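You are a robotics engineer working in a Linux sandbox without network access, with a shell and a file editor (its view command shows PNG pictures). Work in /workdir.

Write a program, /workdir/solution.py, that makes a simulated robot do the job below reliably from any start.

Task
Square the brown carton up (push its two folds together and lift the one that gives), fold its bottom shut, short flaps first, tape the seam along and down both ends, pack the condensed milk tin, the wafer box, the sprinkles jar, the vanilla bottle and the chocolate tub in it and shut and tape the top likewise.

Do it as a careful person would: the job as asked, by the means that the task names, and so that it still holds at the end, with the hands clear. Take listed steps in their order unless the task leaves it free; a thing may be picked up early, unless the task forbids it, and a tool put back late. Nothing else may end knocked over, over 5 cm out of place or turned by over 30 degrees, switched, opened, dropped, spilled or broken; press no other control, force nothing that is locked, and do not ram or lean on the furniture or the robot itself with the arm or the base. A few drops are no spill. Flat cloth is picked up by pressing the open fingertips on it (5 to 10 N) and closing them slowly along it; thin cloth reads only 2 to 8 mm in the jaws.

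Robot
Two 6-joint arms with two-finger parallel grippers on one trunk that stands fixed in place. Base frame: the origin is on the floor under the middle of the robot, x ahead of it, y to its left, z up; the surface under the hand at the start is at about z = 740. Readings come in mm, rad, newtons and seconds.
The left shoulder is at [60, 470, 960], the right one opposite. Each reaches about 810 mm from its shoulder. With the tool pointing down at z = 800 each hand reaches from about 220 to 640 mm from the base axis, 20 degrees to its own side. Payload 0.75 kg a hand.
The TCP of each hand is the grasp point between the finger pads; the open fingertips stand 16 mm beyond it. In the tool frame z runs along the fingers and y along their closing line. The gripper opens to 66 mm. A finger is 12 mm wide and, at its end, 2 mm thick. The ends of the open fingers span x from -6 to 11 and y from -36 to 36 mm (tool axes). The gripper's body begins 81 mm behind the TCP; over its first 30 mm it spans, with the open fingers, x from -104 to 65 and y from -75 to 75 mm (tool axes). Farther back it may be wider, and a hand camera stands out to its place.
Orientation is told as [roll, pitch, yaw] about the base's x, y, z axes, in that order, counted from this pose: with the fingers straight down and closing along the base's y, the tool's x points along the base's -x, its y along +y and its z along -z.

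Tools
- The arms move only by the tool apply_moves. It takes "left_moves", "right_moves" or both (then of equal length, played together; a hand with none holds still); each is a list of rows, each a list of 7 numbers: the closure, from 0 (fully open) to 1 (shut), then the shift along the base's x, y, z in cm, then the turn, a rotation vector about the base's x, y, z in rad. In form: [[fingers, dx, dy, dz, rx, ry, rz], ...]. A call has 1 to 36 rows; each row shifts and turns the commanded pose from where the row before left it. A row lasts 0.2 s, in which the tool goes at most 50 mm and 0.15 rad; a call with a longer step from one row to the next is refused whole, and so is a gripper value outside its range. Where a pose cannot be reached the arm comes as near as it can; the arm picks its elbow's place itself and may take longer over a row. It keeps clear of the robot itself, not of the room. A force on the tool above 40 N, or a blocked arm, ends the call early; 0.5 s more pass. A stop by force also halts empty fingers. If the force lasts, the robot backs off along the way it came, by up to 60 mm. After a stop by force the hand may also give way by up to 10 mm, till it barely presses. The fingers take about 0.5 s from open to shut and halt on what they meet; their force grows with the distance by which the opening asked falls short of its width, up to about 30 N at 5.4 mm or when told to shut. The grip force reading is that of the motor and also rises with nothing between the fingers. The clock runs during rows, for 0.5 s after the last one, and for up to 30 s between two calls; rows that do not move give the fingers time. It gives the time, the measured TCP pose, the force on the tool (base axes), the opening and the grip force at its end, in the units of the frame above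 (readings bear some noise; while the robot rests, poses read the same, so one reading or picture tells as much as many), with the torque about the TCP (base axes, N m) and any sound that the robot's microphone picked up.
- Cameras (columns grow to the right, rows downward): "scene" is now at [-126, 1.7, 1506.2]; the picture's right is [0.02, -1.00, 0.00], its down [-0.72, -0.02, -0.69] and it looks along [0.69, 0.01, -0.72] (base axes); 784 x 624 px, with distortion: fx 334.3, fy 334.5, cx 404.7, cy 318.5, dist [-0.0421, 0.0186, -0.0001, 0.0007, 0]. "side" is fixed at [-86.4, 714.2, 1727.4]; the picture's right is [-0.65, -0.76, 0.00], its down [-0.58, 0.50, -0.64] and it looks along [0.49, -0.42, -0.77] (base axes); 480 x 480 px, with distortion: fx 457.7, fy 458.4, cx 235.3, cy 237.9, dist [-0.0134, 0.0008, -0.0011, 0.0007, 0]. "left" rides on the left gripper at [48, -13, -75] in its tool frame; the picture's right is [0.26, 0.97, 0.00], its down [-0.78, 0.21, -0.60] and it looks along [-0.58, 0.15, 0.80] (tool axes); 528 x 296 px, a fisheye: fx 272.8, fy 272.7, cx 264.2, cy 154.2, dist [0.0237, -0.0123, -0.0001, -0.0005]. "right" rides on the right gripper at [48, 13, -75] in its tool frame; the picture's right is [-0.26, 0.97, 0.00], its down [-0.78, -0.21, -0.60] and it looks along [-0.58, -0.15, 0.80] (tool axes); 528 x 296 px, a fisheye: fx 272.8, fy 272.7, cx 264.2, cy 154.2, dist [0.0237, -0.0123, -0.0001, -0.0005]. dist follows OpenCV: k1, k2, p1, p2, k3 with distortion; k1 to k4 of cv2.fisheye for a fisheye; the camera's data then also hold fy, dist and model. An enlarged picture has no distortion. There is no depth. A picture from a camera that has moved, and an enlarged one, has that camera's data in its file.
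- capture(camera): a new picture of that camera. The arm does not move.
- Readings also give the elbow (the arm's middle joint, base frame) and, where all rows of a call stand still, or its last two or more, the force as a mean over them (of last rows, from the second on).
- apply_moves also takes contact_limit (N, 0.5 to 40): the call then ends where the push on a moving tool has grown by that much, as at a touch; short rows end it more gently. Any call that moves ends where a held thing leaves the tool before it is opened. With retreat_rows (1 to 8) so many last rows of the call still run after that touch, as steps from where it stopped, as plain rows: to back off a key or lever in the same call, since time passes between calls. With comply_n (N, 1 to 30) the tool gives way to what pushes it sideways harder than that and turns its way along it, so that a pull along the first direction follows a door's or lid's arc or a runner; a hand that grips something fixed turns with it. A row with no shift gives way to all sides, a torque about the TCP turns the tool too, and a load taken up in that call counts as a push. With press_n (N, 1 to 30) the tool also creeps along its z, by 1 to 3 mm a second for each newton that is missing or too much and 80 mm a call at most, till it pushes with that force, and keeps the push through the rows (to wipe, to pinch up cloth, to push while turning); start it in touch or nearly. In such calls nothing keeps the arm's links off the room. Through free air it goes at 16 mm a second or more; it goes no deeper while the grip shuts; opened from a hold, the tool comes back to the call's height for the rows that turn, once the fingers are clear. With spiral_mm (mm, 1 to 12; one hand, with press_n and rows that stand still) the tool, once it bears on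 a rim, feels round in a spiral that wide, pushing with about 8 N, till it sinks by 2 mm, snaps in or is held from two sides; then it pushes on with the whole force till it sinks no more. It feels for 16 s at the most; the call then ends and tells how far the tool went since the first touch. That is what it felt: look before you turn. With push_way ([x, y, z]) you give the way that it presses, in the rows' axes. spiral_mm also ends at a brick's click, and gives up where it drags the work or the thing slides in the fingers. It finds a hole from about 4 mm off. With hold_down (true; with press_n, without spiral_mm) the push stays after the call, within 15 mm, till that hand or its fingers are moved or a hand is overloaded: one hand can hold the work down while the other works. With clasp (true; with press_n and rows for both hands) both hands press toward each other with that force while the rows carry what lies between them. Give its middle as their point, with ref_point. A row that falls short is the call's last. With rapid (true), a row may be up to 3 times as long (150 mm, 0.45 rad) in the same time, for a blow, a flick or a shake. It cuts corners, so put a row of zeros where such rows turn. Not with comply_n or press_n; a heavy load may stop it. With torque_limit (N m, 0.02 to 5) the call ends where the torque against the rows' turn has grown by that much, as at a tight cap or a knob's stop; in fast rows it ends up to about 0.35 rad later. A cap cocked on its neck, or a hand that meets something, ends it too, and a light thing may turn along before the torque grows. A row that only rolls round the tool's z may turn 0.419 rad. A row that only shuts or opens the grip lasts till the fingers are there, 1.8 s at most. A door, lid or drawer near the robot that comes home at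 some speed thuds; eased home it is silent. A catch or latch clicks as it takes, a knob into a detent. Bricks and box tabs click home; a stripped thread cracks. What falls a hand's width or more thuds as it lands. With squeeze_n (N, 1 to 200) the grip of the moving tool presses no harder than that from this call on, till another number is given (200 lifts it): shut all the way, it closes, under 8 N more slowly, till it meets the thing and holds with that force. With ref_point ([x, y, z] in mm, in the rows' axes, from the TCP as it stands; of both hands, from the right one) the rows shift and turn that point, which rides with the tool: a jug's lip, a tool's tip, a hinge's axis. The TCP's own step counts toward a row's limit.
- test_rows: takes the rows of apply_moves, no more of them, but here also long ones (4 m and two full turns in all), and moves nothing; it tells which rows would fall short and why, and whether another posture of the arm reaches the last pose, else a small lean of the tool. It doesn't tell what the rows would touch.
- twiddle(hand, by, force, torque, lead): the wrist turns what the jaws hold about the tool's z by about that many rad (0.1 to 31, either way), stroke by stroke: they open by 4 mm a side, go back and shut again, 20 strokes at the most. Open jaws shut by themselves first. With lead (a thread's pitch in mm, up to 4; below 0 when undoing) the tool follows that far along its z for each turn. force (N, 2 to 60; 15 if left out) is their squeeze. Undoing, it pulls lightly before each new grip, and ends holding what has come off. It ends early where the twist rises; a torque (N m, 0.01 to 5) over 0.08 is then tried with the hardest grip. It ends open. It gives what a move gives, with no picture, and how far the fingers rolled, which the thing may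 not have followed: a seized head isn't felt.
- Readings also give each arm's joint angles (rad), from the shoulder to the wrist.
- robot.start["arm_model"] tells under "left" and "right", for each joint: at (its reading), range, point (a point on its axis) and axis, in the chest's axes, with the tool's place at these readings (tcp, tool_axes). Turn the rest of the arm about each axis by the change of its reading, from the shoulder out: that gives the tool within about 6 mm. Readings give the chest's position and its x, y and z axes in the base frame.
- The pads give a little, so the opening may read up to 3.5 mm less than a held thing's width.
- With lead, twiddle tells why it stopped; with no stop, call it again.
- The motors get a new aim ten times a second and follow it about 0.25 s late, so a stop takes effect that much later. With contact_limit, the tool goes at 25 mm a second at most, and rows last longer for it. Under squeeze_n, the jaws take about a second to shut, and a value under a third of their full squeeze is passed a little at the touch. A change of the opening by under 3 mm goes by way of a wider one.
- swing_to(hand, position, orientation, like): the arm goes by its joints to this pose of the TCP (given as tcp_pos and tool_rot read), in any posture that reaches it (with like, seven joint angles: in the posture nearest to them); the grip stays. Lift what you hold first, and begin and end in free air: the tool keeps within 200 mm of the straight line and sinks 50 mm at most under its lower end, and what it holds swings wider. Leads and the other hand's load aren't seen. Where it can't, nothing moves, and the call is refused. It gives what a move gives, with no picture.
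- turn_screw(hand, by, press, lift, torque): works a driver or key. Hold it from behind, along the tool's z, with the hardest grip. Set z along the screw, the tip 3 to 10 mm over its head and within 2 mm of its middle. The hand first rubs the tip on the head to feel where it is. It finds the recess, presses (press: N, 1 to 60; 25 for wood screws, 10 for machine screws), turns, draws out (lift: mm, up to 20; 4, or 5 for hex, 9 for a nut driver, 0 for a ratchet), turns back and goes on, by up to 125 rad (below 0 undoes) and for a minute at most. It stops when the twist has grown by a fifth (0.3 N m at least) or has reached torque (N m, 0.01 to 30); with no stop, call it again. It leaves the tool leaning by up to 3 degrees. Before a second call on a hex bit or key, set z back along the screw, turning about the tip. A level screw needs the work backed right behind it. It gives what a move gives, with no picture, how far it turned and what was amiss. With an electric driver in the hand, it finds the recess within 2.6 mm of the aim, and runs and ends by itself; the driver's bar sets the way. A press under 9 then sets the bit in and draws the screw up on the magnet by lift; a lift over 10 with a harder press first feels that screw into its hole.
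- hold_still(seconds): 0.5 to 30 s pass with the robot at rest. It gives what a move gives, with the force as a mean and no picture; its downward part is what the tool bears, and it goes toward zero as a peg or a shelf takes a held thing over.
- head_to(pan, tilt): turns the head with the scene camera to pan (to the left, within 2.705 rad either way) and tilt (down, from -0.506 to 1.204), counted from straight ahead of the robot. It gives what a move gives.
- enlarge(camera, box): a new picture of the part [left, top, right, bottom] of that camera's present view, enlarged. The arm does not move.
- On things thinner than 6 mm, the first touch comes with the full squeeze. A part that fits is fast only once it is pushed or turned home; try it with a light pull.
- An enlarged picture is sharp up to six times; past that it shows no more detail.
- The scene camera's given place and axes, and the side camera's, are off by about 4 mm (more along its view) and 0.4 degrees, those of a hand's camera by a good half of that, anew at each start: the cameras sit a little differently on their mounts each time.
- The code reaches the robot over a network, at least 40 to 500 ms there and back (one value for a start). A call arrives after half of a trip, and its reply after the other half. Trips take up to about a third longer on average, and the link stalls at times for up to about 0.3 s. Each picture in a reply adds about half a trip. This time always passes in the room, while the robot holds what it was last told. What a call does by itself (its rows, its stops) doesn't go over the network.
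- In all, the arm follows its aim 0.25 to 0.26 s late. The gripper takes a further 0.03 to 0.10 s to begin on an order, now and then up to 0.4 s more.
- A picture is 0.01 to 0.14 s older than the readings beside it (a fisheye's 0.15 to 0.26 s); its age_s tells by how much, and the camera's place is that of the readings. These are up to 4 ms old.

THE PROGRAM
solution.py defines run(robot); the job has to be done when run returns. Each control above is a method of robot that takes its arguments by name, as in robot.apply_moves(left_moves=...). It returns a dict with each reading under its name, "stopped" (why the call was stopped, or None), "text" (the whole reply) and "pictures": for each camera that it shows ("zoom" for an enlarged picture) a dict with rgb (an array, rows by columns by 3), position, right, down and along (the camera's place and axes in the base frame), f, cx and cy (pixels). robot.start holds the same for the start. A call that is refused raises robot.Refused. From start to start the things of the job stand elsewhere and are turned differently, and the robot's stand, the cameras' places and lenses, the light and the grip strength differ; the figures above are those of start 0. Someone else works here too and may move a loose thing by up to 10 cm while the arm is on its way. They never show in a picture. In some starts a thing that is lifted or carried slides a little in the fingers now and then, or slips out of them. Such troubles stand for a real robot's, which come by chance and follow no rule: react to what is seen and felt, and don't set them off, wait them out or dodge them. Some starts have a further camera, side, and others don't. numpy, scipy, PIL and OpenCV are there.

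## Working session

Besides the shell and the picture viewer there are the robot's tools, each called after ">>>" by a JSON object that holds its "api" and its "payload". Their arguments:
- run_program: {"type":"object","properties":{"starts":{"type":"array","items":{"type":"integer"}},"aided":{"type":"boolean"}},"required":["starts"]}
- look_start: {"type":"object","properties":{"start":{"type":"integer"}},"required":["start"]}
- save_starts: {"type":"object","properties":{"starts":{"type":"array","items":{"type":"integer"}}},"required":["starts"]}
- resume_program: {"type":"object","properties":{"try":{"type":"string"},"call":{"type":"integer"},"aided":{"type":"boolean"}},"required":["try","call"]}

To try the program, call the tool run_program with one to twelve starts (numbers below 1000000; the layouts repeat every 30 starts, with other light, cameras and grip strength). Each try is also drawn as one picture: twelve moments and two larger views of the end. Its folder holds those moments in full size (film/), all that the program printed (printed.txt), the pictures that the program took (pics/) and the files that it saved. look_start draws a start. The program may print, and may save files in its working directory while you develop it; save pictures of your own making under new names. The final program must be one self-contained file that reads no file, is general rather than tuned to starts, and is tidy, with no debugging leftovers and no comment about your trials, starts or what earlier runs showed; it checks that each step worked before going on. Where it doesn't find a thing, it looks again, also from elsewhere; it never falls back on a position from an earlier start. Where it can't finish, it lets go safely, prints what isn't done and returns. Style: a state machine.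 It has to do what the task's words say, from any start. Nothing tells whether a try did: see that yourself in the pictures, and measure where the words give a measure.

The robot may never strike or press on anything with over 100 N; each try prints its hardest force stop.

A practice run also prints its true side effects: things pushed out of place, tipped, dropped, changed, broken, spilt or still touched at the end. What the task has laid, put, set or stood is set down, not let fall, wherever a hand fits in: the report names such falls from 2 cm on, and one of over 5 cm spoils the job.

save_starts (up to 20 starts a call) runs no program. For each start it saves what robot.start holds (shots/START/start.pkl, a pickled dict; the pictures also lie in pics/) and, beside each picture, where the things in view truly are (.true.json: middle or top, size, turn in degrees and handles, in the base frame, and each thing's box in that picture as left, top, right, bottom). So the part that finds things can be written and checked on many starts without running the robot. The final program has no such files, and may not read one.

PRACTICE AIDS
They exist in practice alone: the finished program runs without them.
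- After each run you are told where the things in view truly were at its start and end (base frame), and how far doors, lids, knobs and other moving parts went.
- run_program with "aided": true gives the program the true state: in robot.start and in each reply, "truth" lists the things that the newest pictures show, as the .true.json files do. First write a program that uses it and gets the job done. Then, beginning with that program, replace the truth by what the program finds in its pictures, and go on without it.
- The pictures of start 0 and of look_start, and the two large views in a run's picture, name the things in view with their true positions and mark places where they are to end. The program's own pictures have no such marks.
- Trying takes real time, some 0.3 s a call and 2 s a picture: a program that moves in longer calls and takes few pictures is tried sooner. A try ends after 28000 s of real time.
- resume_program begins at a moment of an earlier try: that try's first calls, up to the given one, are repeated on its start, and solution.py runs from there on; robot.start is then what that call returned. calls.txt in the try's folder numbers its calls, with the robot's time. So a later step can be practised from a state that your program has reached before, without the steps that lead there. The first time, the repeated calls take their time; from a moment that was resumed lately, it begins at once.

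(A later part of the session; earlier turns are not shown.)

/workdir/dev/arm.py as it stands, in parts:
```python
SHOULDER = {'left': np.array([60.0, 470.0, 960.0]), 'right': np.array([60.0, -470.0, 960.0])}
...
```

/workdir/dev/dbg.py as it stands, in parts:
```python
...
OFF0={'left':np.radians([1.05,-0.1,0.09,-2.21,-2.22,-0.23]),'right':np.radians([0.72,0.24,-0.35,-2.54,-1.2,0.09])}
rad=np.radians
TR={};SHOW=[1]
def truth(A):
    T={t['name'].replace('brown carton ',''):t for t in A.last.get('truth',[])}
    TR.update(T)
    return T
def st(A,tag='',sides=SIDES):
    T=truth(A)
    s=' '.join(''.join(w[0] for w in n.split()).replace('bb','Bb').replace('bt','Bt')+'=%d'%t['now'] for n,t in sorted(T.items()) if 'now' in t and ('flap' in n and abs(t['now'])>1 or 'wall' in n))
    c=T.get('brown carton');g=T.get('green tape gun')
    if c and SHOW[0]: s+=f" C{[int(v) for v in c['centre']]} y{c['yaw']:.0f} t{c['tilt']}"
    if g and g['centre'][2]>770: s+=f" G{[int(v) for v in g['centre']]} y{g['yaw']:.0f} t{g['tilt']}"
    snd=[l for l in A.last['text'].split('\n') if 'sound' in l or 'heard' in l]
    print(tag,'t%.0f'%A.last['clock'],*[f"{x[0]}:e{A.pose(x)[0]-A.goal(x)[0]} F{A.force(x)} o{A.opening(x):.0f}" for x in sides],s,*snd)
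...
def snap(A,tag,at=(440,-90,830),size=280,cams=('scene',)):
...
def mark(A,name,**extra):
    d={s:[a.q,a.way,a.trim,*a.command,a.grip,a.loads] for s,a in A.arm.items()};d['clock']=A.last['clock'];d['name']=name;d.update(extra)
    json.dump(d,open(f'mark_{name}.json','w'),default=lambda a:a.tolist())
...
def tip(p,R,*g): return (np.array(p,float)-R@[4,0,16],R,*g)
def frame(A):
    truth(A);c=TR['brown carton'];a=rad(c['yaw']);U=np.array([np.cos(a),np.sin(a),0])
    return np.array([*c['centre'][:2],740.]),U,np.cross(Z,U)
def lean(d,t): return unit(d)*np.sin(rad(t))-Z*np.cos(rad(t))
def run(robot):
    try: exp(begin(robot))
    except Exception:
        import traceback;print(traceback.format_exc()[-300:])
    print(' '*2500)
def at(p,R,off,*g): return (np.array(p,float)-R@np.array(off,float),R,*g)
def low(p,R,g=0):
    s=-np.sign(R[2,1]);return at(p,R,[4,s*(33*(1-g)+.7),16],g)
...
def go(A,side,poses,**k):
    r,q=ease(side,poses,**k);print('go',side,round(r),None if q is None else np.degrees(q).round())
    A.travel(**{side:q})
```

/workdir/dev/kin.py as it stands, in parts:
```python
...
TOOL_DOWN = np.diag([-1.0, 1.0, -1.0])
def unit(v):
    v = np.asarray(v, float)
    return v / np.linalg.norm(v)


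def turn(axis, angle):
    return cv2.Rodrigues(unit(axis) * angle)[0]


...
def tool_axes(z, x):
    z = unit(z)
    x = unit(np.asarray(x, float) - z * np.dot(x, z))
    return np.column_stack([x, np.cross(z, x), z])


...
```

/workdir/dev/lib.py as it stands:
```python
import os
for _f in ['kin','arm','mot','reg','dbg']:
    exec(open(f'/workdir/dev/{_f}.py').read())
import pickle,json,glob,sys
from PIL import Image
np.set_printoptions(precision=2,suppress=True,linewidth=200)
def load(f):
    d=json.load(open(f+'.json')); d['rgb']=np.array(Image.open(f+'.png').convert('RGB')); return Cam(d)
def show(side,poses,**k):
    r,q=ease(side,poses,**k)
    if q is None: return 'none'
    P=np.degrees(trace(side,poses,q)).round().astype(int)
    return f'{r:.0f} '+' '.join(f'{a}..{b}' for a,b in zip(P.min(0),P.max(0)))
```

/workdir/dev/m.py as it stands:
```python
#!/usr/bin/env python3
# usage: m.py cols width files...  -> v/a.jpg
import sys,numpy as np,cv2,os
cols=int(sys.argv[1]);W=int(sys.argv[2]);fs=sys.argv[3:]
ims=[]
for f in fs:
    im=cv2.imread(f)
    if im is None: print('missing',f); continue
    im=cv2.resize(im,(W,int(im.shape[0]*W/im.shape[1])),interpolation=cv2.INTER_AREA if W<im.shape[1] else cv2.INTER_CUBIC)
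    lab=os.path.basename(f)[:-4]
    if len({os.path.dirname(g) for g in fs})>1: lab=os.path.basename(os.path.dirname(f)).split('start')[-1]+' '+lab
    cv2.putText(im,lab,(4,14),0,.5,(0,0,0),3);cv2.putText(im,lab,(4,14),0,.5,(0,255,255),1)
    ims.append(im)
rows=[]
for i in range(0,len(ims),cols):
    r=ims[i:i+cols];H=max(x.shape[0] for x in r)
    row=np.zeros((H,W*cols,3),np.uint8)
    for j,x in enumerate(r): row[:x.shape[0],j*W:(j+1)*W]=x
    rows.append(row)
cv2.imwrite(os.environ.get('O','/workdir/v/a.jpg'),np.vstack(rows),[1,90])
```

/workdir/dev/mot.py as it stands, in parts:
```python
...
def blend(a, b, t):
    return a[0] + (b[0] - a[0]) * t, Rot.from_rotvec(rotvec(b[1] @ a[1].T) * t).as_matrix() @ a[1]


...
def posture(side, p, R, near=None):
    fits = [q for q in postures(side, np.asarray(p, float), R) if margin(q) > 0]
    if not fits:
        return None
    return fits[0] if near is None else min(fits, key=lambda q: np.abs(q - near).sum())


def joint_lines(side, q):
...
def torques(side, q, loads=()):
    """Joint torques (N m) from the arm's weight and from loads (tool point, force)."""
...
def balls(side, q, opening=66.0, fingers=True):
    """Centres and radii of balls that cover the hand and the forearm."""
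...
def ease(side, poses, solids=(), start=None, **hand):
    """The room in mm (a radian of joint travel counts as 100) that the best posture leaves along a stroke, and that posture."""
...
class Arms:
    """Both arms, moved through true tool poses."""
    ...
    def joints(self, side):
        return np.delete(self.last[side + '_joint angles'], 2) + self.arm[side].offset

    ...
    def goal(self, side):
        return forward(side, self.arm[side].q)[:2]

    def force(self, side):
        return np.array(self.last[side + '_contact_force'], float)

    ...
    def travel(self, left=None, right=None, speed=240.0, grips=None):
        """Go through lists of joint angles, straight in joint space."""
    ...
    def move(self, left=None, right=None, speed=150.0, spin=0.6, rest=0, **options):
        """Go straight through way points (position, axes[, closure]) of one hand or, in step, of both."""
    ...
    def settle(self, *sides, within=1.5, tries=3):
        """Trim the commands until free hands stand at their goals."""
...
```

```bash
cd /workdir; dev/last 4 390
```

```text
/workdir/runs/018_start0
[np.float64(9.077151148319453), -inf]
go right 9 [68. 17. 123. -93. 44. 50.]
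go left 27 [47. 43. 61. 0. 47. -0.]
above t14 l:e[-1.6 -0.3 -1.9] F[1.4 -1.4 2.2] o66 r:e[-0.1 1. 0.6] F[-1.6 -4.3 3.4] o66 bw=178 lw=2 C[493, -44, 742] y-94 t0
press t19 l:e[5.4 -7.9 18.2] F[-7.2 8.3 14. ] o66 r:e[0.5 -0.3 -0.9] F[0.1 0.2 1.6] o66 bw=178 lw=2 C[501, -53, 742] y-95 t0
v-133 t20 r:e[1. -5. -1.3] F[-1.3 -1.4 1.8] o66 bw=178 lw=2 C[501, -53, 742] y-95 t0
v-124 t23 r:e[-1.8 0.2 -0. ] F[-1.7 -4.1 2.8] o66 bw=178 lw=2 C[501, -53, 742] y-95 t0
v-104 t25 r:e[-4.6 1.7 -1.7] F[-4.8 -2.7 1.8] o66 Bbf=-2 bw=178 lw=2 C[502, -53, 742] y-94 t0
pinch t28 l:e[11.8 -4.8 18.7] F[0.2 5.7 11.8] o65 r:e[-7. 1.4 0.4] F[-9.3 -6.3 -0.2] o8 Bbf=-26 bw=178 lw=2 C[510, -48, 742] y-91 t0
bend t31 l:e[13.6 -3. 17.7] F[0.7 5.3 11.2] o65 r:e[1.6 6.2 23.5] F[-11.8 -9.7 21.5] o9 Bbf=-67 bw=178 lw=2 C[513, -46, 742] y-91 t0
relax t33 l:e[-2.1 -0.3 0.7] F[-0.4 0.6 -4.5] o66 r:e[-1. 7.1 15.2] F[2.9 4. 6. ] o8 Bbf=-50 bw=178 lw=2 C[514, -45, 742] y-91 t0
go left 41 [39. -2. 94. -0. 88. 39.]
lift t38 r:e[-3.6 0.8 1.7] F[1.7 -0.1 -3.1] o3 Bbf=-49 bw=178 ftf=1 lw=2 C[484, -55, 794] y-94 t24
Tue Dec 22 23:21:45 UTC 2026
```

View /workdir/v/a.jpg

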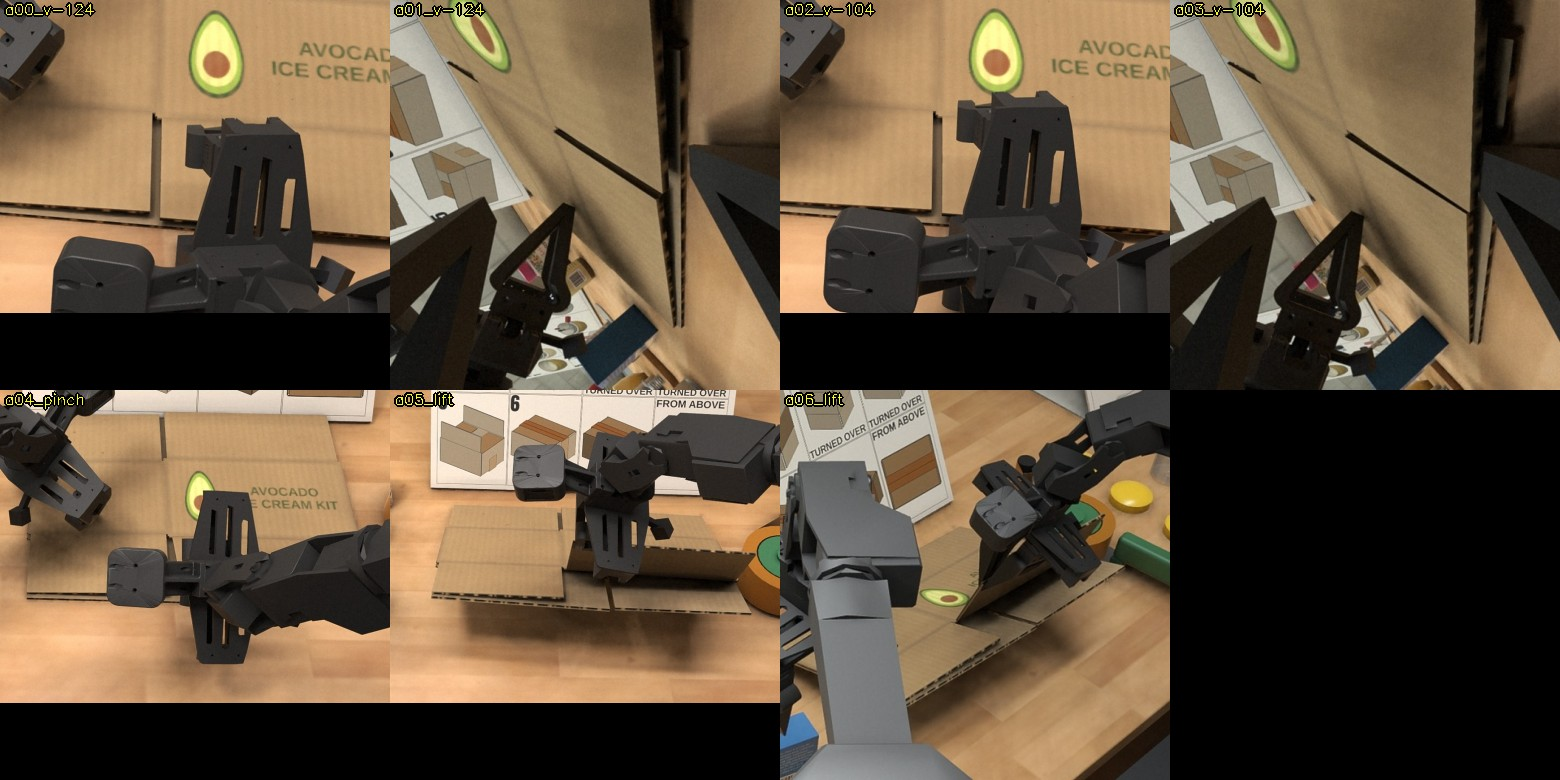

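```bash
cd /workdir/dev
python3 - <<'E'
s=open('dbg.py').read()
s=s.replace("def run(robot):\n","""LOG=[]
_play=Arms.play
def _lp(A,*a,**k):
    r=_play(A,*a,**k)
    if r: LOG.extend((s,A.arm[s].command,np.delete(A.last[s+'_joint angles'],2),A.force(s),A.last[s+'_moment'],A.arm[s].way.copy(),A.arm[s].q-A.arm[s].offset) for s in a[0][0])
    return r
Arms.play=_lp
def run(robot):
""").replace("    print(' '*2500)","    pickle.dump(LOG,open('log.pkl','wb'));print(' '*2500)")
open('dbg.py','w').write(s)
E
cat > e8.py <<'E'
def exp(A):
    O,U,V=frame(A)
    P=lambda u,v,z:O+u*U+v*V+z*Z
    d=unit((P(-50,0,0)-SHOULDER['left'])*[1,1,0]);RL=tool_axes(lean(d,28),-d)
    E=lambda a:-V*np.cos(rad(a))+Z*np.sin(rad(a))
    def RR(a,t=15): return tool_axes(-E(a)*np.cos(rad(t))-U*np.sin(rad(t)),U)
    G=lambda a,u,r,*g:tip(P(u,-55.5,8)+r*E(a),RR(a),*g)
    go(A,'right',[low(P(80,-142,z),RR(33)) for z in(120,6)]+[G(50,75,33),G(95,75,33)]);go(A,'left',[tip(P(-50,0,z),RL) for z in(130,0)])
    R=RR(33)
    A.move(right=low(P(80,-142,25),R),left=tip(P(-50,0,25),RL,0))
    A.move(right=low(P(80,-142,5.5),R),left=tip(P(-50,0,8),RL),speed=30)
    A.arm['left'].loads=[(np.array([4,0,16.]),14*Z)];A.move(left=(None,None),right=low(P(80,-134,5.5),R),rest=1)
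    A.settle('right',within=.7);st(A,'press')
    A.move(right=[low(P(79,-124,5.5),R),low(P(75,-100,6.5),R)],speed=30);st(A,f'in',['right'])
    A.move(right=[(*blend(A.goal('right'),G(50,75,30),t),t) for t in np.linspace(.1,1,10)],rest=2);st(A,'pinch',['right'])
    A.move(right=[G(a,75,30) for a in(60,70)]);st(A,'bend',['right'])
    A.move(right=[G(45,75,30),G(45,75,30,.6),G(45,75,30,.6),G(45,110,18),G(45,110,18,1)],rest=2);st(A,'deep',['right'])
    A.move(right=[G(a,110,18) for a in(60,80,100)]);st(A,'bend',['right'])
    A.arm['left'].loads=[]
    A.move(right=G(75,110,18),left=tip(P(-50,0,150),RL));st(A,'relax',['right'])
    go(A,'left',[(np.array([330,250,1050.]),TOOL_DOWN)])
    O,U,V=frame(A);p,R=A.goal('right');C=np.column_stack([U,V,Z])
    hold=C.T@(p-P(250,-55.5,8.7)),C.T@R
    W=turn(X,rad(-40))@np.column_stack([-X,-Z,-Y]);F=np.array([250,-90,1000.])
    A.move(right=[(p+130*Z,R),(F+W@hold[0],W@hold[1])]);st(A,'air',['right'])
    print(W.T@(TR['right bottom flap']['centre']-F),W.T@(TR['back wall']['centre']-F),np.degrees(A.joints('right')))
    snap(A,'air',(420,-100,970),250,('scene','side'))
    mark(A,'air')
E
./mk e8.py
```

```text
(no output)
```

>>> {"api": "run_program", "payload": {"starts": [0], "aided": true}}

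```text
start 0: the program ran to its end; ended at 41 s after 18 calls; force stops 0; side effects: kit box back bottom is still touched; picture: runs/019_start0/film.png
truly, at the start (base frame, mm): brown carton middle [493.0, -44.0, 742.0], turned -94.0 degrees; condensed milk tin middle [359.0, 205.0, 773.0], turned -3.0 degrees; brown carton inside top [444.0, -40.0, 818.0], turned -94.0 degrees; wafer box middle [442.0, 154.0, 780.0], turned 74.0 degrees; sprinkles jar middle [618.0, 144.0, 777.0], turned -4.0 degrees; vanilla bottle middle [548.0, 143.0, 781.0], turned 172.0 degrees; chocolate tub middle [643.0, 233.0, 767.0], turned 63.0 degrees; brown carton left bottom flap middle [405.0, -12.0, 748.0], turned to 0.0 degrees (shut 90.0, open 0.0); brown carton front bottom flap middle [399.0, -37.0, 742.0], turned to 0.0 degrees (shut 90.0, open 0.0); brown carton back bottom flap middle [388.0, -186.0, 751.0], turned to 0.0 degrees (shut 90.0, open 0.0); brown carton left wall middle [495.0, -19.0, 748.0], turned to 2.0 degrees (shut 90.0, open 0.0); brown carton back wall middle [481.0, -193.0, 751.0], turned to 178.0 degrees (shut 90.0, open 0.0); brown carton left top flap middle [585.0, -26.0, 748.0], turned to 0.0 degrees (shut 90.0, open 0.0); brown carton front top flap middle [587.0, -51.0, 742.0], turned to 0.0 degrees (shut 90.0, open 0.0); brown carton back top flap middle [575.0, -201.0, 751.0], turned to 0.0 degrees (shut 90.0, open 0.0); yellow pudding basin middle [465.0, 510.0, 776.0], turned -90.0 degrees
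truly, at the end (base frame, mm): brown carton middle [469.0, -50.0, 919.0], turned -177.0 degrees; condensed milk tin middle [359.0, 205.0, 773.0], turned -3.0 degrees; brown carton inside top [477.0, -123.0, 973.0], turned -177.0 degrees; wafer box middle [442.0, 154.0, 780.0], turned 74.0 degrees; sprinkles jar middle [618.0, 144.0, 777.0], turned -4.0 degrees; vanilla bottle middle [548.0, 143.0, 781.0], turned 172.0 degrees; chocolate tub middle [643.0, 233.0, 767.0], turned 63.0 degrees; brown carton back bottom flap middle [328.0, -90.0, 1017.0], turned to -39.3 degrees (shut 90.0, open 0.0); brown carton right bottom flap middle [301.0, -58.0, 1021.0], turned to 0.1 degrees (shut 90.0, open 0.0); brown carton back wall middle [321.0, -72.0, 930.0], turned to 176.1 degrees (shut 90.0, open 0.0); brown carton front bottom flap middle [475.0, -43.0, 1012.0], turned to 0.1 degrees (shut 90.0, open 0.0); brown carton right wall middle [295.0, -65.0, 931.0], turned to 3.9 degrees (shut 90.0, open 0.0); brown carton left bottom flap middle [501.0, -51.0, 1007.0], turned to 0.0 degrees (shut 90.0, open 0.0); brown carton left wall middle [495.0, -58.0, 918.0], turned to 3.9 degrees (shut 90.0, open 0.0); brown carton back top flap middle [315.0, -79.0, 837.0], turned to -0.1 degrees (shut 90.0, open 0.0); brown carton right top flap middle [289.0, -72.0, 842.0], turned to 0.6 degrees (shut 90.0, open 0.0)
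truly, parts that move: brown carton left bottom flap turns from 90 (shut) to 0 (open) degrees: 0 at the start, 0 to 0 on the way, 0 at the end; brown carton front bottom flap turns from 90 (shut) to 0 (open) degrees: 0 at the start, 0 to 0.1 on the way, 0.1 at the end; brown carton back bottom flap turns from 90 (shut) to 0 (open) degrees: 0 at the start, -87.6 to 0 on the way, -39.3 at the end; brown carton left wall turns from 90 (shut) to 0 (open) degrees: 2 at the start, 2 to 3.9 on the way, 3.9 at the end; brown carton back wall turns from 90 (shut) to 0 (open) degrees: 178 at the start, 176.1 to 178 on the way, 176.1 at the end; brown carton left top flap turns from 90 (shut) to 0 (open) degrees: 0 at the start, -0.3 to 0 on the way, -0.3 at the end; brown carton front top flap turns from 90 (shut) to 0 (open) degrees: 0 at the start, 0 to 0.7 on the way, 0.7 at the end; brown carton back top flap turns from 90 (shut) to 0 (open) degrees: 0 at the start, -0.1 to 0 on the way, -0.1 at the end
```

```bash
cd /workdir; dev/last 2 500; cat > dev/f3.py <<'E'
import sys; sys.path.insert(0,'/workdir/dev')
from lib import *
L=sum([pickle.load(open(f,'rb')) for f in sorted(glob.glob('/workdir/runs/*/log.pkl'))[-int(sys.argv[1]):]],[])
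D=[]
for s,cmd,q,F,M,way,qg in L:
    qc=posture(s,*cmd,q);ax,pts,p,R=joint_lines(s,q)
    if qc is None or abs(q[4])<.25: continue
    D.append([q-qc,((np.cross(p-pts,F)/1000+M)*ax).sum(1),torques(s,q)])
D=np.array(D)
for j in range(6):
    Aa=np.c_[D[:,1,j],D[:,2,j],np.ones(len(D))];c=np.linalg.lstsq(Aa,D[:,0,j]*1e3,rcond=None)[0]
    print(j,c,'rms %.2f'%np.std(Aa@c-D[:,0,j]*1e3),'range',D[:,1,j].min().round(2),D[:,1,j].max().round(2))
E
python3 dev/f3.py 1
```

```text
/workdir/runs/019_start0
go right 9 [68. 17. 123. -93. 44. 50.]
go left 27 [47. 43. 61. 0. 47. -0.]
press t19 l:e[-0.8 -2.3 4.8] F[-3. 3. 14.] o66 r:e[-0.3 -1. -3.4] F[1.6 2.8 -2.3] o66 bw=178 lw=2 C[495, -46, 742] y-95 t0
in t21 r:e[-7.1 -0.5 1. ] F[-5. -4.1 1.6] o66 Bbf=-5 bw=178 lw=2 C[499, -43, 742] y-93 t0
pinch t24 r:e[-5.3 1.4 7.6] F[-8.6 -4.6 3.2] o7 Bbf=-32 bw=178 lw=2 C[506, -37, 742] y-90 t0
bend t26 r:e[-2.9 3.6 16.2] F[-13.7 -14.5 18.4] o8 Bbf=-50 bw=178 lw=2 C[506, -37, 742] y-90 t0
deep t30 r:e[2.2 -2.1 15. ] F[3.5 0.7 3.6] o4 Bbf=-36 bw=178 lw=2 C[506, -37, 742] y-90 t0
bend t32 r:e[15.6 0.7 29.6] F[5.4 -4.8 16.2] o4 Bbf=-87 bw=178 lw=2 C[505, -39, 742] y-91 t0
relax t34 r:e[4.3 4.9 27.2] F[3.1 -0.6 12.5] o3 Bbf=-69 bw=178 lw=2 C[503, -39, 742] y-94 t0
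go left 41 [39. -2. 94. -0. 88. 39.]
air t41 r:e[-8.1 -0.3 -1.4] F[4.7 4.6 -0.3] o2 Bbf=-39 bw=176 lw=3 C[469, -50, 919] y-177 t86
y", line 415, in run
 try: exp(begin(robot))
 ~~~^^^^^^^^^^^^^^
 File "solution.py", line 465, in exp
 print(W.T@(TR['right bottom flap']['centre']-F),W.T@(TR['back wall']['centre']-F),np.degrees(A.joints('right')))
 ~~^^^^^^^^^^^^^^^^^^^^^
KeyError: 'right bottom flap'
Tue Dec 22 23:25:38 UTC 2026
0 [ 4.9   0.   -1.33] rms 4.31 range -3.37 1.47
1 [ 6.13 -1.51 34.91] rms 12.17 range -8.86 2.19
2 [2.32 0.55 2.38] rms 4.66 range -5.58 2.57
3 [20.09 -7.2   0.29] rms 6.37 range -1.04 0.53
4 [ 3.74  3.26 -0.31] rms 7.22 range -1.53 1.99
5 [ 40.43 -46.64  -5.12] rms 6.74 range -0.46 0.04
```

View /workdir/v/a.jpg

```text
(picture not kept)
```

```bash
cd /workdir; ls runs/019_start0/film; dev/m.py 3 520 $(ls runs/019_start0/film/* | tail -7 | head -6)
```

```text
00_0s.png
01_6s.png
02_6s.png
03_12s.png
04_17s.png
05_17s.png
06_24s.png
07_24s.png
08_29s.png
09_36s.png
10_36s.png
11_41s.png
```

View /workdir/v/a.jpg

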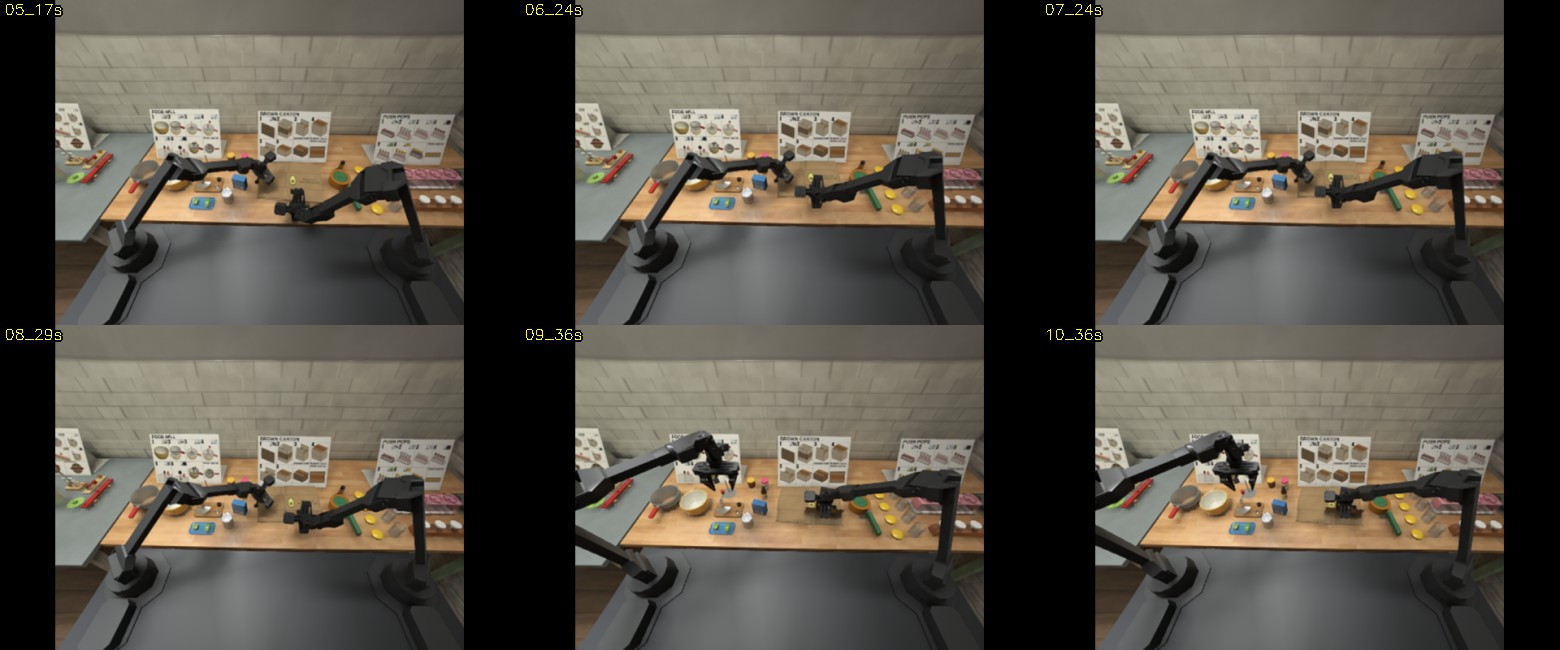

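```bash
cd /workdir/dev; sed -i "s/+'=%d'%t\['now'\]/+'=%.1f'%t['now']/; s/if 'now' in t and ('flap' in n and abs(t\['now'\])>1 or 'wall' in n))/if 'now' in t and ('flap' in n and abs(t['now'])>1 or n=='back wall'))/" dbg.py; cat > e9.py <<'E'
def exp(A):
    def wait(t,tag):
        A.last=A.robot.hold_still(seconds=t);A.move(right=(None,None));st(A,tag,['right'])
    wait(.5,'start');snap(A,'air',(420,-100,970),250,('scene','side'))
    wait(10,'later')
    p,R=A.goal('right')
    for a in(-45,-80,0,40,0):
        A.move(right=(p+[0,0,20],turn(X,rad(a))@R));wait(2,f'a{a}')
E
./mk e9.py
```

```text
(no output)
```

>>> {"api": "resume_program", "payload": {"try": "019_start0", "call": 18, "aided": true}}

```text
start 0: the program ran to its end; ended at 63 s after 13 calls; force stops 0; side effects: kit box back bottom is still touched; picture: runs/020_start0/film.png
truly, at the start (base frame, mm): brown carton middle [493.0, -44.0, 742.0], turned -94.0 degrees; condensed milk tin middle [359.0, 205.0, 773.0], turned -3.0 degrees; brown carton inside top [444.0, -40.0, 818.0], turned -94.0 degrees; wafer box middle [442.0, 154.0, 780.0], turned 74.0 degrees; sprinkles jar middle [618.0, 144.0, 777.0], turned -4.0 degrees; vanilla bottle middle [548.0, 143.0, 781.0], turned 172.0 degrees; chocolate tub middle [643.0, 233.0, 767.0], turned 63.0 degrees; brown carton left bottom flap middle [405.0, -12.0, 748.0], turned to 0.0 degrees (shut 90.0, open 0.0); brown carton front bottom flap middle [399.0, -37.0, 742.0], turned to 0.0 degrees (shut 90.0, open 0.0); brown carton back bottom flap middle [388.0, -186.0, 751.0], turned to 0.0 degrees (shut 90.0, open 0.0); brown carton left wall middle [495.0, -19.0, 748.0], turned to 2.0 degrees (shut 90.0, open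 0.0); brown carton back wall middle [481.0, -193.0, 751.0], turned to 178.0 degrees (shut 90.0, open 0.0); brown carton left top flap middle [585.0, -26.0, 748.0], turned to 0.0 degrees (shut 90.0, open 0.0); brown carton front top flap middle [587.0, -51.0, 742.0], turned to 0.0 degrees (shut 90.0, open 0.0); brown carton back top flap middle [575.0, -201.0, 751.0], turned to 0.0 degrees (shut 90.0, open 0.0); yellow pudding basin middle [465.0, 510.0, 776.0], turned -90.0 degrees
truly, at the end (base frame, mm): brown carton middle [470.0, -142.0, 932.0], turned 180.0 degrees; condensed milk tin middle [359.0, 205.0, 773.0], turned -3.0 degrees; brown carton inside top [478.0, -162.0, 1021.0], turned 180.0 degrees; wafer box middle [442.0, 154.0, 780.0], turned 74.0 degrees; sprinkles jar middle [618.0, 144.0, 777.0], turned -4.0 degrees; vanilla bottle middle [548.0, 143.0, 781.0], turned 172.0 degrees; chocolate tub middle [643.0, 233.0, 767.0], turned 63.0 degrees; brown carton back bottom flap middle [329.0, -106.0, 1033.0], turned to -35.2 degrees (shut 90.0, open 0.0); brown carton right bottom flap middle [303.0, -82.0, 1016.0], turned to 0.1 degrees (shut 90.0, open 0.0); brown carton back wall middle [322.0, -151.0, 956.0], turned to 176.1 degrees (shut 90.0, open 0.0); brown carton front bottom flap middle [477.0, -77.0, 999.0], turned to 0.1 degrees (shut 90.0, open 0.0); brown carton right wall middle [296.0, -145.0, 952.0], turned to 3.9 degrees (shut 90.0, open 0.0); brown carton left bottom flap middle [502.0, -86.0, 1000.0], turned to 0.0 degrees (shut 90.0, open 0.0); brown carton left wall middle [496.0, -149.0, 936.0], turned to 3.9 degrees (shut 90.0, open 0.0); brown carton back top flap middle [315.0, -217.0, 889.0], turned to -0.1 degrees (shut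 90.0, open 0.0); brown carton right top flap middle [290.0, -208.0, 889.0], turned to 0.6 degrees (shut 90.0, open 0.0)
truly, parts that move: brown carton left bottom flap turns from 90 (shut) to 0 (open) degrees: 0 at the start, 0 to 0 on the way, 0 at the end; brown carton front bottom flap turns from 90 (shut) to 0 (open) degrees: 0 at the start, 0 to 0.1 on the way, 0.1 at the end; brown carton back bottom flap turns from 90 (shut) to 0 (open) degrees: 0 at the start, -87.6 to 0 on the way, -35.2 at the end; brown carton left wall turns from 90 (shut) to 0 (open) degrees: 2 at the start, 2 to 3.9 on the way, 3.9 at the end; brown carton back wall turns from 90 (shut) to 0 (open) degrees: 178 at the start, 176.1 to 178 on the way, 176.1 at the end; brown carton left top flap turns from 90 (shut) to 0 (open) degrees: 0 at the start, -0.3 to 0 on the way, -0.3 at the end; brown carton front top flap turns from 90 (shut) to 0 (open) degrees: 0 at the start, 0 to 0.7 on the way, 0.7 at the end; brown carton back top flap turns from 90 (shut) to 0 (open) degrees: 0 at the start, -0.1 to 0 on the way, -0.1 at the end
```

```bash
cd /workdir; dev/last 2 500
```

```text
/workdir/runs/020_start0
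start t45 r:e[-0.3 -0.2 -0.2] F[-1.4 -2.1 -2.5] o2 Bbf=-39.3 bw=176.1 C[468, -50, 919] y-177 t86
later t57 r:e[-0.1 0.1 0.8] F[-0.8 -0.3 -1.3] o2 Bbf=-39.3 bw=176.1 C[469, -50, 919] y-177 t86
a-45 t63 r:e[1.4 0.5 -0.5] F[-4.2 -4.8 -3.1] o2 Bbf=-35.2 bw=176.1 C[470, -142, 932] y180 t46
n exp
 A.move(right=(p+[0,0,20],turn(X,rad(a))@R));wait(2,f'a{a}')
 ~~~~~~^^^^^^^^^^^^^^^^^^^^^^^^^^^^^^^^^^^^^
 File "solution.py", line 343, in move
 raise Trouble(f'the {s} hand cannot reach {np.round(legs[s][1][0])}')
<run_path>.Trouble: the right hand cannot reach [376. -103. 1054.]
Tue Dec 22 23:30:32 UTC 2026
```

View /workdir/v/a.jpg

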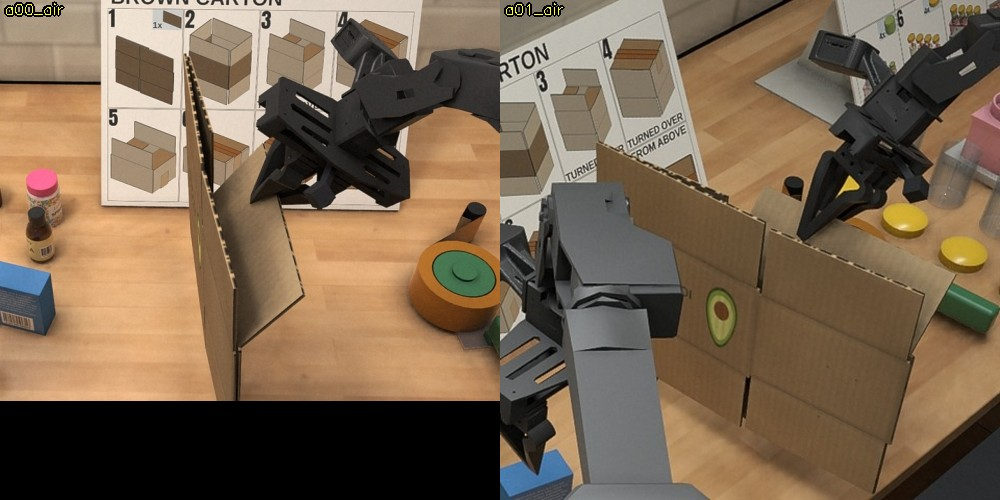

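```bash
cd /workdir/dev
cat >> dbg.py <<'E'
def gap(ql,qr,ol=66,orr=66):
    a,ra=balls('left',ql,ol);b,rb=balls('right',qr,orr)
    return (np.linalg.norm(a[:,None]-b,axis=-1)-ra[:,None]-rb).min()
def backframe(A):
    truth(A);b=TR['back wall'];V=-unit(b['axis']);d=np.array(b['pivot'])-b['centre'];U=turn(V,rad(-1))@unit(d-V*(d@V))
    return np.array(b['pivot'])-55.5*V,np.column_stack([U,V,np.cross(U,V)])
def lgrip(F,W,th,r,sg,*g,s=85,b=22,t=20):
    U,V,N=W.T;th,b,t=rad([th,b,t]);w=-U*np.cos(th)-N*np.sin(th);o=-N*np.cos(th)+U*np.sin(th);e=-V*np.cos(b)+o*np.sin(b)
    return tip(F+s*w+1.75*o+r*e,tool_axes(-e*np.cos(t)+w*np.sin(t),sg*w),*g)
E
cat > /tmp/t.py <<'E'
import sys; sys.path.insert(0,'/workdir/dev')
from lib import *
L=pickle.load(open('/workdir/runs/020_start0/log.pkl','rb'));qr=L[-1][2]+OFF0['right'];print(np.degrees(qr))
W=turn(X,rad(-44))@np.column_stack([-X,-Z,-Y]);F=np.array([228,-110,1000.])
for s in(70,100):
 for t in(0,20,35):
  for sg in(1,-1):
    P=[lgrip(F,W,4,r,sg,s=s,t=t) for r in(110,25)]+[lgrip(F,W,th,25,sg,s=s,t=t,b=0) for th in(30,60,90,120,140)]
    q=ease('left',P[1:2])[1]
    print(s,t,sg,show('left',P),q is not None and round(gap(q,qr,50,3)))
E
python3 /tmp/t.py
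```

```text
[ 56.13  25.85  56.37 -17.27  97.52  52.29]
70 0 1 none 3
70 0 -1 none -2
70 20 1 -15 63..69 1..21 78..116 -51..30 -5..61 -107..12 32
70 20 -1 none 25
70 35 1 25 66..76 2..34 55..115 -104..32 21..86 -51..13 40
70 35 -1 none 39
100 0 1 none -8
100 0 -1 none -7
100 20 1 -14 58..70 3..20 82..113 -73..30 -8..56 -87..11 7
100 20 -1 none 2
100 35 1 17 67..73 4..29 67..114 -109..32 17..79 -53..15 27
100 35 -1 none 21
```

```bash
cd /workdir/dev; cat > e9.py <<'E'
def exp(A):
    A.move(right=(None,None));F,W=backframe(A);print(F,W.ravel()*10)
    L=lambda th,r,*g,**k:lgrip(F,W,th,r,1,*g,s=90,t=35,**k)
    go(A,'left',[L(4,110),L(4,30)]+[L(th,30,b=0) for th in(30,60,90,120)])
    A.move(left=[L(4,110,.3),L(4,30,.3),L(4,30,1)],speed=80,rest=2);st(A,'pinch')
    snap(A,'pinch',(400,-100,970),250,('scene',))
    last=4
    for th in(30,60,90,120):
        A.move(left=[L(t,30,b=max(0,22-t/3)) for t in np.linspace(last,th,5)]);st(A,f'th{th}');last=th
    snap(A,'open',(400,-100,970),250,('scene','side'));mark(A,'open')
    for th in(105,90,75,60):
        A.move(left=[L(t,30,b=0) for t in np.linspace(last,th,3)]);st(A,f'th{th}',['left']);last=th
        if th==90:A.move(left=(None,None,0),rest=3);st(A,'opened',['left'])
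    snap(A,'rest',(400,-100,970),250,('scene',))
E
./mk e9.py
```

```text
(no output)
```

>>> {"api": "resume_program", "payload": {"try": "020_start0", "call": 31, "aided": true}}

```text
start 0: the program ran to its end; ended at 94 s after 20 calls; force stops 0; side effects: kit box back bottom is still touched; kit box right bottom is still touched; picture: runs/021_start0/film.png
truly, at the start (base frame, mm): brown carton middle [493.0, -44.0, 742.0], turned -94.0 degrees; condensed milk tin middle [359.0, 205.0, 773.0], turned -3.0 degrees; brown carton inside top [444.0, -40.0, 818.0], turned -94.0 degrees; wafer box middle [442.0, 154.0, 780.0], turned 74.0 degrees; sprinkles jar middle [618.0, 144.0, 777.0], turned -4.0 degrees; vanilla bottle middle [548.0, 143.0, 781.0], turned 172.0 degrees; chocolate tub middle [643.0, 233.0, 767.0], turned 63.0 degrees; brown carton left bottom flap middle [405.0, -12.0, 748.0], turned to 0.0 degrees (shut 90.0, open 0.0); brown carton front bottom flap middle [399.0, -37.0, 742.0], turned to 0.0 degrees (shut 90.0, open 0.0); brown carton back bottom flap middle [388.0, -186.0, 751.0], turned to 0.0 degrees (shut 90.0, open 0.0); brown carton left wall middle [495.0, -19.0, 748.0], turned to 2.0 degrees (shut 90.0, open 0.0); brown carton back wall middle [481.0, -193.0, 751.0], turned to 178.0 degrees (shut 90.0, open 0.0); brown carton left top flap middle [585.0, -26.0, 748.0], turned to 0.0 degrees (shut 90.0, open 0.0); brown carton front top flap middle [587.0, -51.0, 742.0], turned to 0.0 degrees (shut 90.0, open 0.0); brown carton back top flap middle [575.0, -201.0, 751.0], turned to 0.0 degrees (shut 90.0, open 0.0); yellow pudding basin middle [465.0, 510.0, 776.0], turned -90.0 degrees
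truly, at the end (base frame, mm): brown carton middle [476.0, -134.0, 937.0], turned -180.0 degrees; condensed milk tin middle [359.0, 205.0, 773.0], turned -3.0 degrees; brown carton inside top [480.0, -167.0, 1022.0], turned -180.0 degrees; wafer box middle [442.0, 154.0, 780.0], turned 74.0 degrees; sprinkles jar middle [618.0, 144.0, 777.0], turned -4.0 degrees; vanilla bottle middle [548.0, 143.0, 781.0], turned 172.0 degrees; chocolate tub middle [643.0, 233.0, 767.0], turned 63.0 degrees; brown carton back bottom flap middle [330.0, -106.0, 1033.0], turned to -26.7 degrees (shut 90.0, open 0.0); brown carton right bottom flap middle [304.0, -86.0, 1020.0], turned to 1.5 degrees (shut 90.0, open 0.0); brown carton right wall middle [301.0, -138.0, 947.0], turned to 3.2 degrees (shut 90.0, open 0.0); brown carton front bottom flap middle [479.0, -79.0, 1014.0], turned to 0.1 degrees (shut 90.0, open 0.0); brown carton back wall middle [327.0, -144.0, 951.0], turned to 176.8 degrees (shut 90.0, open 0.0); brown carton left bottom flap middle [504.0, -88.0, 1014.0], turned to 0.0 degrees (shut 90.0, open 0.0); brown carton left wall middle [502.0, -141.0, 941.0], turned to 3.2 degrees (shut 90.0, open 0.0); brown carton right top flap middle [299.0, -190.0, 874.0], turned to 0.5 degrees (shut 90.0, open 0.0); brown carton back top flap middle [324.0, -199.0, 875.0], turned to -0.1 degrees (shut 90.0, open 0.0)
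truly, parts that move: brown carton left bottom flap turns from 90 (shut) to 0 (open) degrees: 0 at the start, 0 to 0 on the way, 0 at the end; brown carton front bottom flap turns from 90 (shut) to 0 (open) degrees: 0 at the start, 0 to 0.1 on the way, 0.1 at the end; brown carton back bottom flap turns from 90 (shut) to 0 (open) degrees: 0 at the start, -39.4 to 0 on the way, -26.7 at the end; brown carton left wall turns from 90 (shut) to 0 (open) degrees: 2 at the start, 2 to 3.8 on the way, 3.2 at the end; brown carton back wall turns from 90 (shut) to 0 (open) degrees: 178 at the start, 176.2 to 178 on the way, 176.8 at the end; brown carton left top flap turns from 90 (shut) to 0 (open) degrees: 0 at the start, -0.3 to 0 on the way, -0.3 at the end; brown carton front top flap turns from 90 (shut) to 0 (open) degrees: 0 at the start, 0 to 0.7 on the way, 0.7 at the end; brown carton back top flap turns from 90 (shut) to 0 (open) degrees: 0 at the start, -0.1 to 0 on the way, -0.1 at the end
```

```bash
cd /workdir; tail -2 runs/020_start0/calls.txt; dev/last 4 390
```

```text
30 62.1 s hold_still
31 63.0 s apply_moves
/workdir/runs/021_start0
[227.7 -110.3 998.8] [-10. -0.3 0.3 -0. -7. -7.2 0.4 -7.2 7. ]
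go left 17 [68. 4. 114. -104. 16. 12.]
pinch t74 l:e[1.4 -1.2 -1. ] F[-1.2 7. -0.3] o0 r:e[0.6 -0.5 2. ] F[1.7 2.2 1. ] o2 Bbf=-26.7 bw=176.8 C[476, -135, 938] y-180 t54
th30 t76 l:e[-0.1 -0.6 -0.8] F[-2. 8.6 -1.8] o0 r:e[0.4 -0.7 1.4] F[1.8 1.4 0.4] o2 Bbf=-26.7 bw=176.8 C[476, -135, 937] y-180 t54
th60 t79 l:e[0.7 -0.6 0.8] F[-2.2 8.6 -1.9] o0 r:e[0.1 -0.5 1.3] F[1.1 0.7 0.1] o2 Bbf=-26.7 bw=176.8 C[476, -135, 937] y-180 t54
th90 t81 l:e[0.7 -0.5 -0. ] F[-4.6 8.9 -3.2] o0 r:e[0.1 -0.5 1.3] F[1. 1.7 -0.3] o2 Bbf=-26.7 bw=176.8 C[476, -135, 937] y-180 t54
th120 t84 l:e[-0.6 -1.7 2.4] F[0.4 -2. 3.8] o0 r:e[0.3 -0.3 1. ] F[1. 0.3 -3.1] o2 Bbf=-26.7 bw=176.8 C[476, -135, 938] y180 t54
th105 t86 l:e[0.6 -2.5 -1.8] F[3.7 -9.6 1.7] o0 Bbf=-26.7 bw=176.8 C[476, -135, 938] y180 t54
th90 t88 l:e[-0.4 0.3 -0.3] F[4.9 -9.1 1.4] o0 Bbf=-26.7 bw=176.8 C[476, -135, 938] y180 t54
opened t91 l:e[-0.3 0.4 -0.9] F[1.2 -3.2 1.7] o66 Bbf=-26.7 bw=176.8 C[476, -134, 937] y180 t54
th75 t92 l:e[-0. 0.5 -1. ] F[3.9 -10.2 1.8] o66 Bbf=-26.7 bw=176.8 C[476, -134, 937] y180 t54
th60 t94 l:e[0.5 0.1 -0.1] F[4.1 -9.7 1.9] o66 Bbf=-26.7 bw=176.8 rbf=1.5 C[476, -134, 937] y-180 t54
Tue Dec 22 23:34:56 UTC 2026
```

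View /workdir/v/a.jpg

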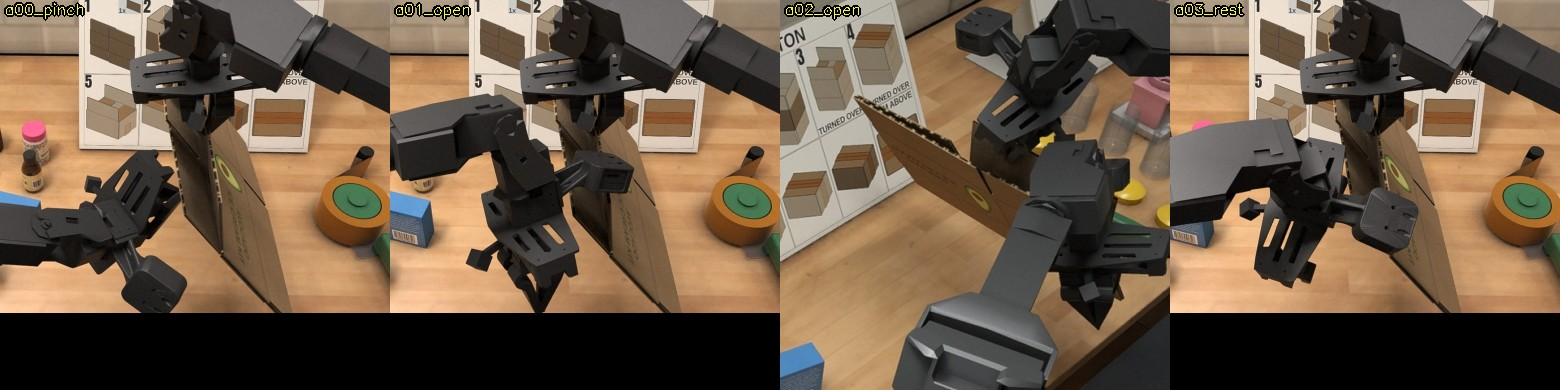

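```bash
cd /workdir/dev; sed -i 's/return tip(F+s\*w+1.75\*o+r\*e,/return tip(F+s*w+1.75*o-r*V,/' dbg.py; sed -i 's/L(4,110,.3),L(4,30,.3)/L(4,110,.35),L(4,30,.35)/; s/s=90,t=35,\*\*k/s=90,t=35,**k/' e9.py; ./mk e9.py
```

```text
(no output)
```

>>> {"api": "resume_program", "payload": {"try": "020_start0", "call": 31, "aided": true}}

```text
start 0: the program ran to its end; ended at 95 s after 20 calls; force stops 0; side effects: kit box back bottom is still touched; picture: runs/022_start0/film.png
truly, at the start (base frame, mm): brown carton middle [493.0, -44.0, 742.0], turned -94.0 degrees; condensed milk tin middle [359.0, 205.0, 773.0], turned -3.0 degrees; brown carton inside top [444.0, -40.0, 818.0], turned -94.0 degrees; wafer box middle [442.0, 154.0, 780.0], turned 74.0 degrees; sprinkles jar middle [618.0, 144.0, 777.0], turned -4.0 degrees; vanilla bottle middle [548.0, 143.0, 781.0], turned 172.0 degrees; chocolate tub middle [643.0, 233.0, 767.0], turned 63.0 degrees; brown carton left bottom flap middle [405.0, -12.0, 748.0], turned to 0.0 degrees (shut 90.0, open 0.0); brown carton front bottom flap middle [399.0, -37.0, 742.0], turned to 0.0 degrees (shut 90.0, open 0.0); brown carton back bottom flap middle [388.0, -186.0, 751.0], turned to 0.0 degrees (shut 90.0, open 0.0); brown carton left wall middle [495.0, -19.0, 748.0], turned to 2.0 degrees (shut 90.0, open 0.0); brown carton back wall middle [481.0, -193.0, 751.0], turned to 178.0 degrees (shut 90.0, open 0.0); brown carton left top flap middle [585.0, -26.0, 748.0], turned to 0.0 degrees (shut 90.0, open 0.0); brown carton front top flap middle [587.0, -51.0, 742.0], turned to 0.0 degrees (shut 90.0, open 0.0); brown carton back top flap middle [575.0, -201.0, 751.0], turned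 to 0.0 degrees (shut 90.0, open 0.0); yellow pudding basin middle [465.0, 510.0, 776.0], turned -90.0 degrees
truly, at the end (base frame, mm): brown carton middle [376.0, -53.0, 851.0], turned 180.0 degrees; condensed milk tin middle [359.0, 205.0, 773.0], turned -3.0 degrees; brown carton inside top [381.0, -69.0, 941.0], turned 180.0 degrees; wafer box middle [442.0, 154.0, 780.0], turned 74.0 degrees; sprinkles jar middle [618.0, 144.0, 777.0], turned -4.0 degrees; vanilla bottle middle [548.0, 143.0, 781.0], turned 172.0 degrees; chocolate tub middle [643.0, 233.0, 767.0], turned 63.0 degrees; brown carton right bottom flap middle [251.0, -35.0, 970.0], turned to -1.5 degrees (shut 90.0, open 0.0); brown carton back bottom flap middle [329.0, -104.0, 1034.0], turned to -38.3 degrees (shut 90.0, open 0.0); brown carton right wall middle [249.0, -101.0, 909.0], turned to 68.2 degrees (shut 90.0, open 0.0); brown carton back wall middle [326.0, -150.0, 958.0], turned to 111.8 degrees (shut 90.0, open 0.0); brown carton left bottom flap middle [456.0, -37.0, 961.0], turned to 0.0 degrees (shut 90.0, open 0.0); brown carton front bottom flap middle [380.0, 16.0, 915.0], turned to 0.2 degrees (shut 90.0, open 0.0); brown carton left wall middle [453.0, -103.0, 900.0], turned to 68.2 degrees (shut 90.0, open 0.0); brown carton right top flap middle [247.0, -167.0, 848.0], turned to 1.4 degrees (shut 90.0, open 0.0); brown carton back top flap middle [322.0, -219.0, 895.0], turned to -0.1 degrees (shut 90.0, open 0.0)
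truly, parts that move: brown carton left bottom flap turns from 90 (shut) to 0 (open) degrees: 0 at the start, 0 to 0 on the way, 0 at the end; brown carton front bottom flap turns from 90 (shut) to 0 (open) degrees: 0 at the start, 0 to 0.2 on the way, 0.2 at the end; brown carton back bottom flap turns from 90 (shut) to 0 (open) degrees: 0 at the start, -47.6 to 0 on the way, -38.3 at the end; brown carton left wall turns from 90 (shut) to 0 (open) degrees: 2 at the start, 2 to 105.3 on the way, 68.2 at the end; brown carton back wall turns from 90 (shut) to 0 (open) degrees: 178 at the start, 74.7 to 178 on the way, 111.8 at the end; brown carton left top flap turns from 90 (shut) to 0 (open) degrees: 0 at the start, 0 to 0 on the way, 0 at the end; brown carton front top flap turns from 90 (shut) to 0 (open) degrees: 0 at the start, 0 to 0.7 on the way, 0.7 at the end; brown carton back top flap turns from 90 (shut) to 0 (open) degrees: 0 at the start, -0.1 to 0 on the way, -0.1 at the end
```

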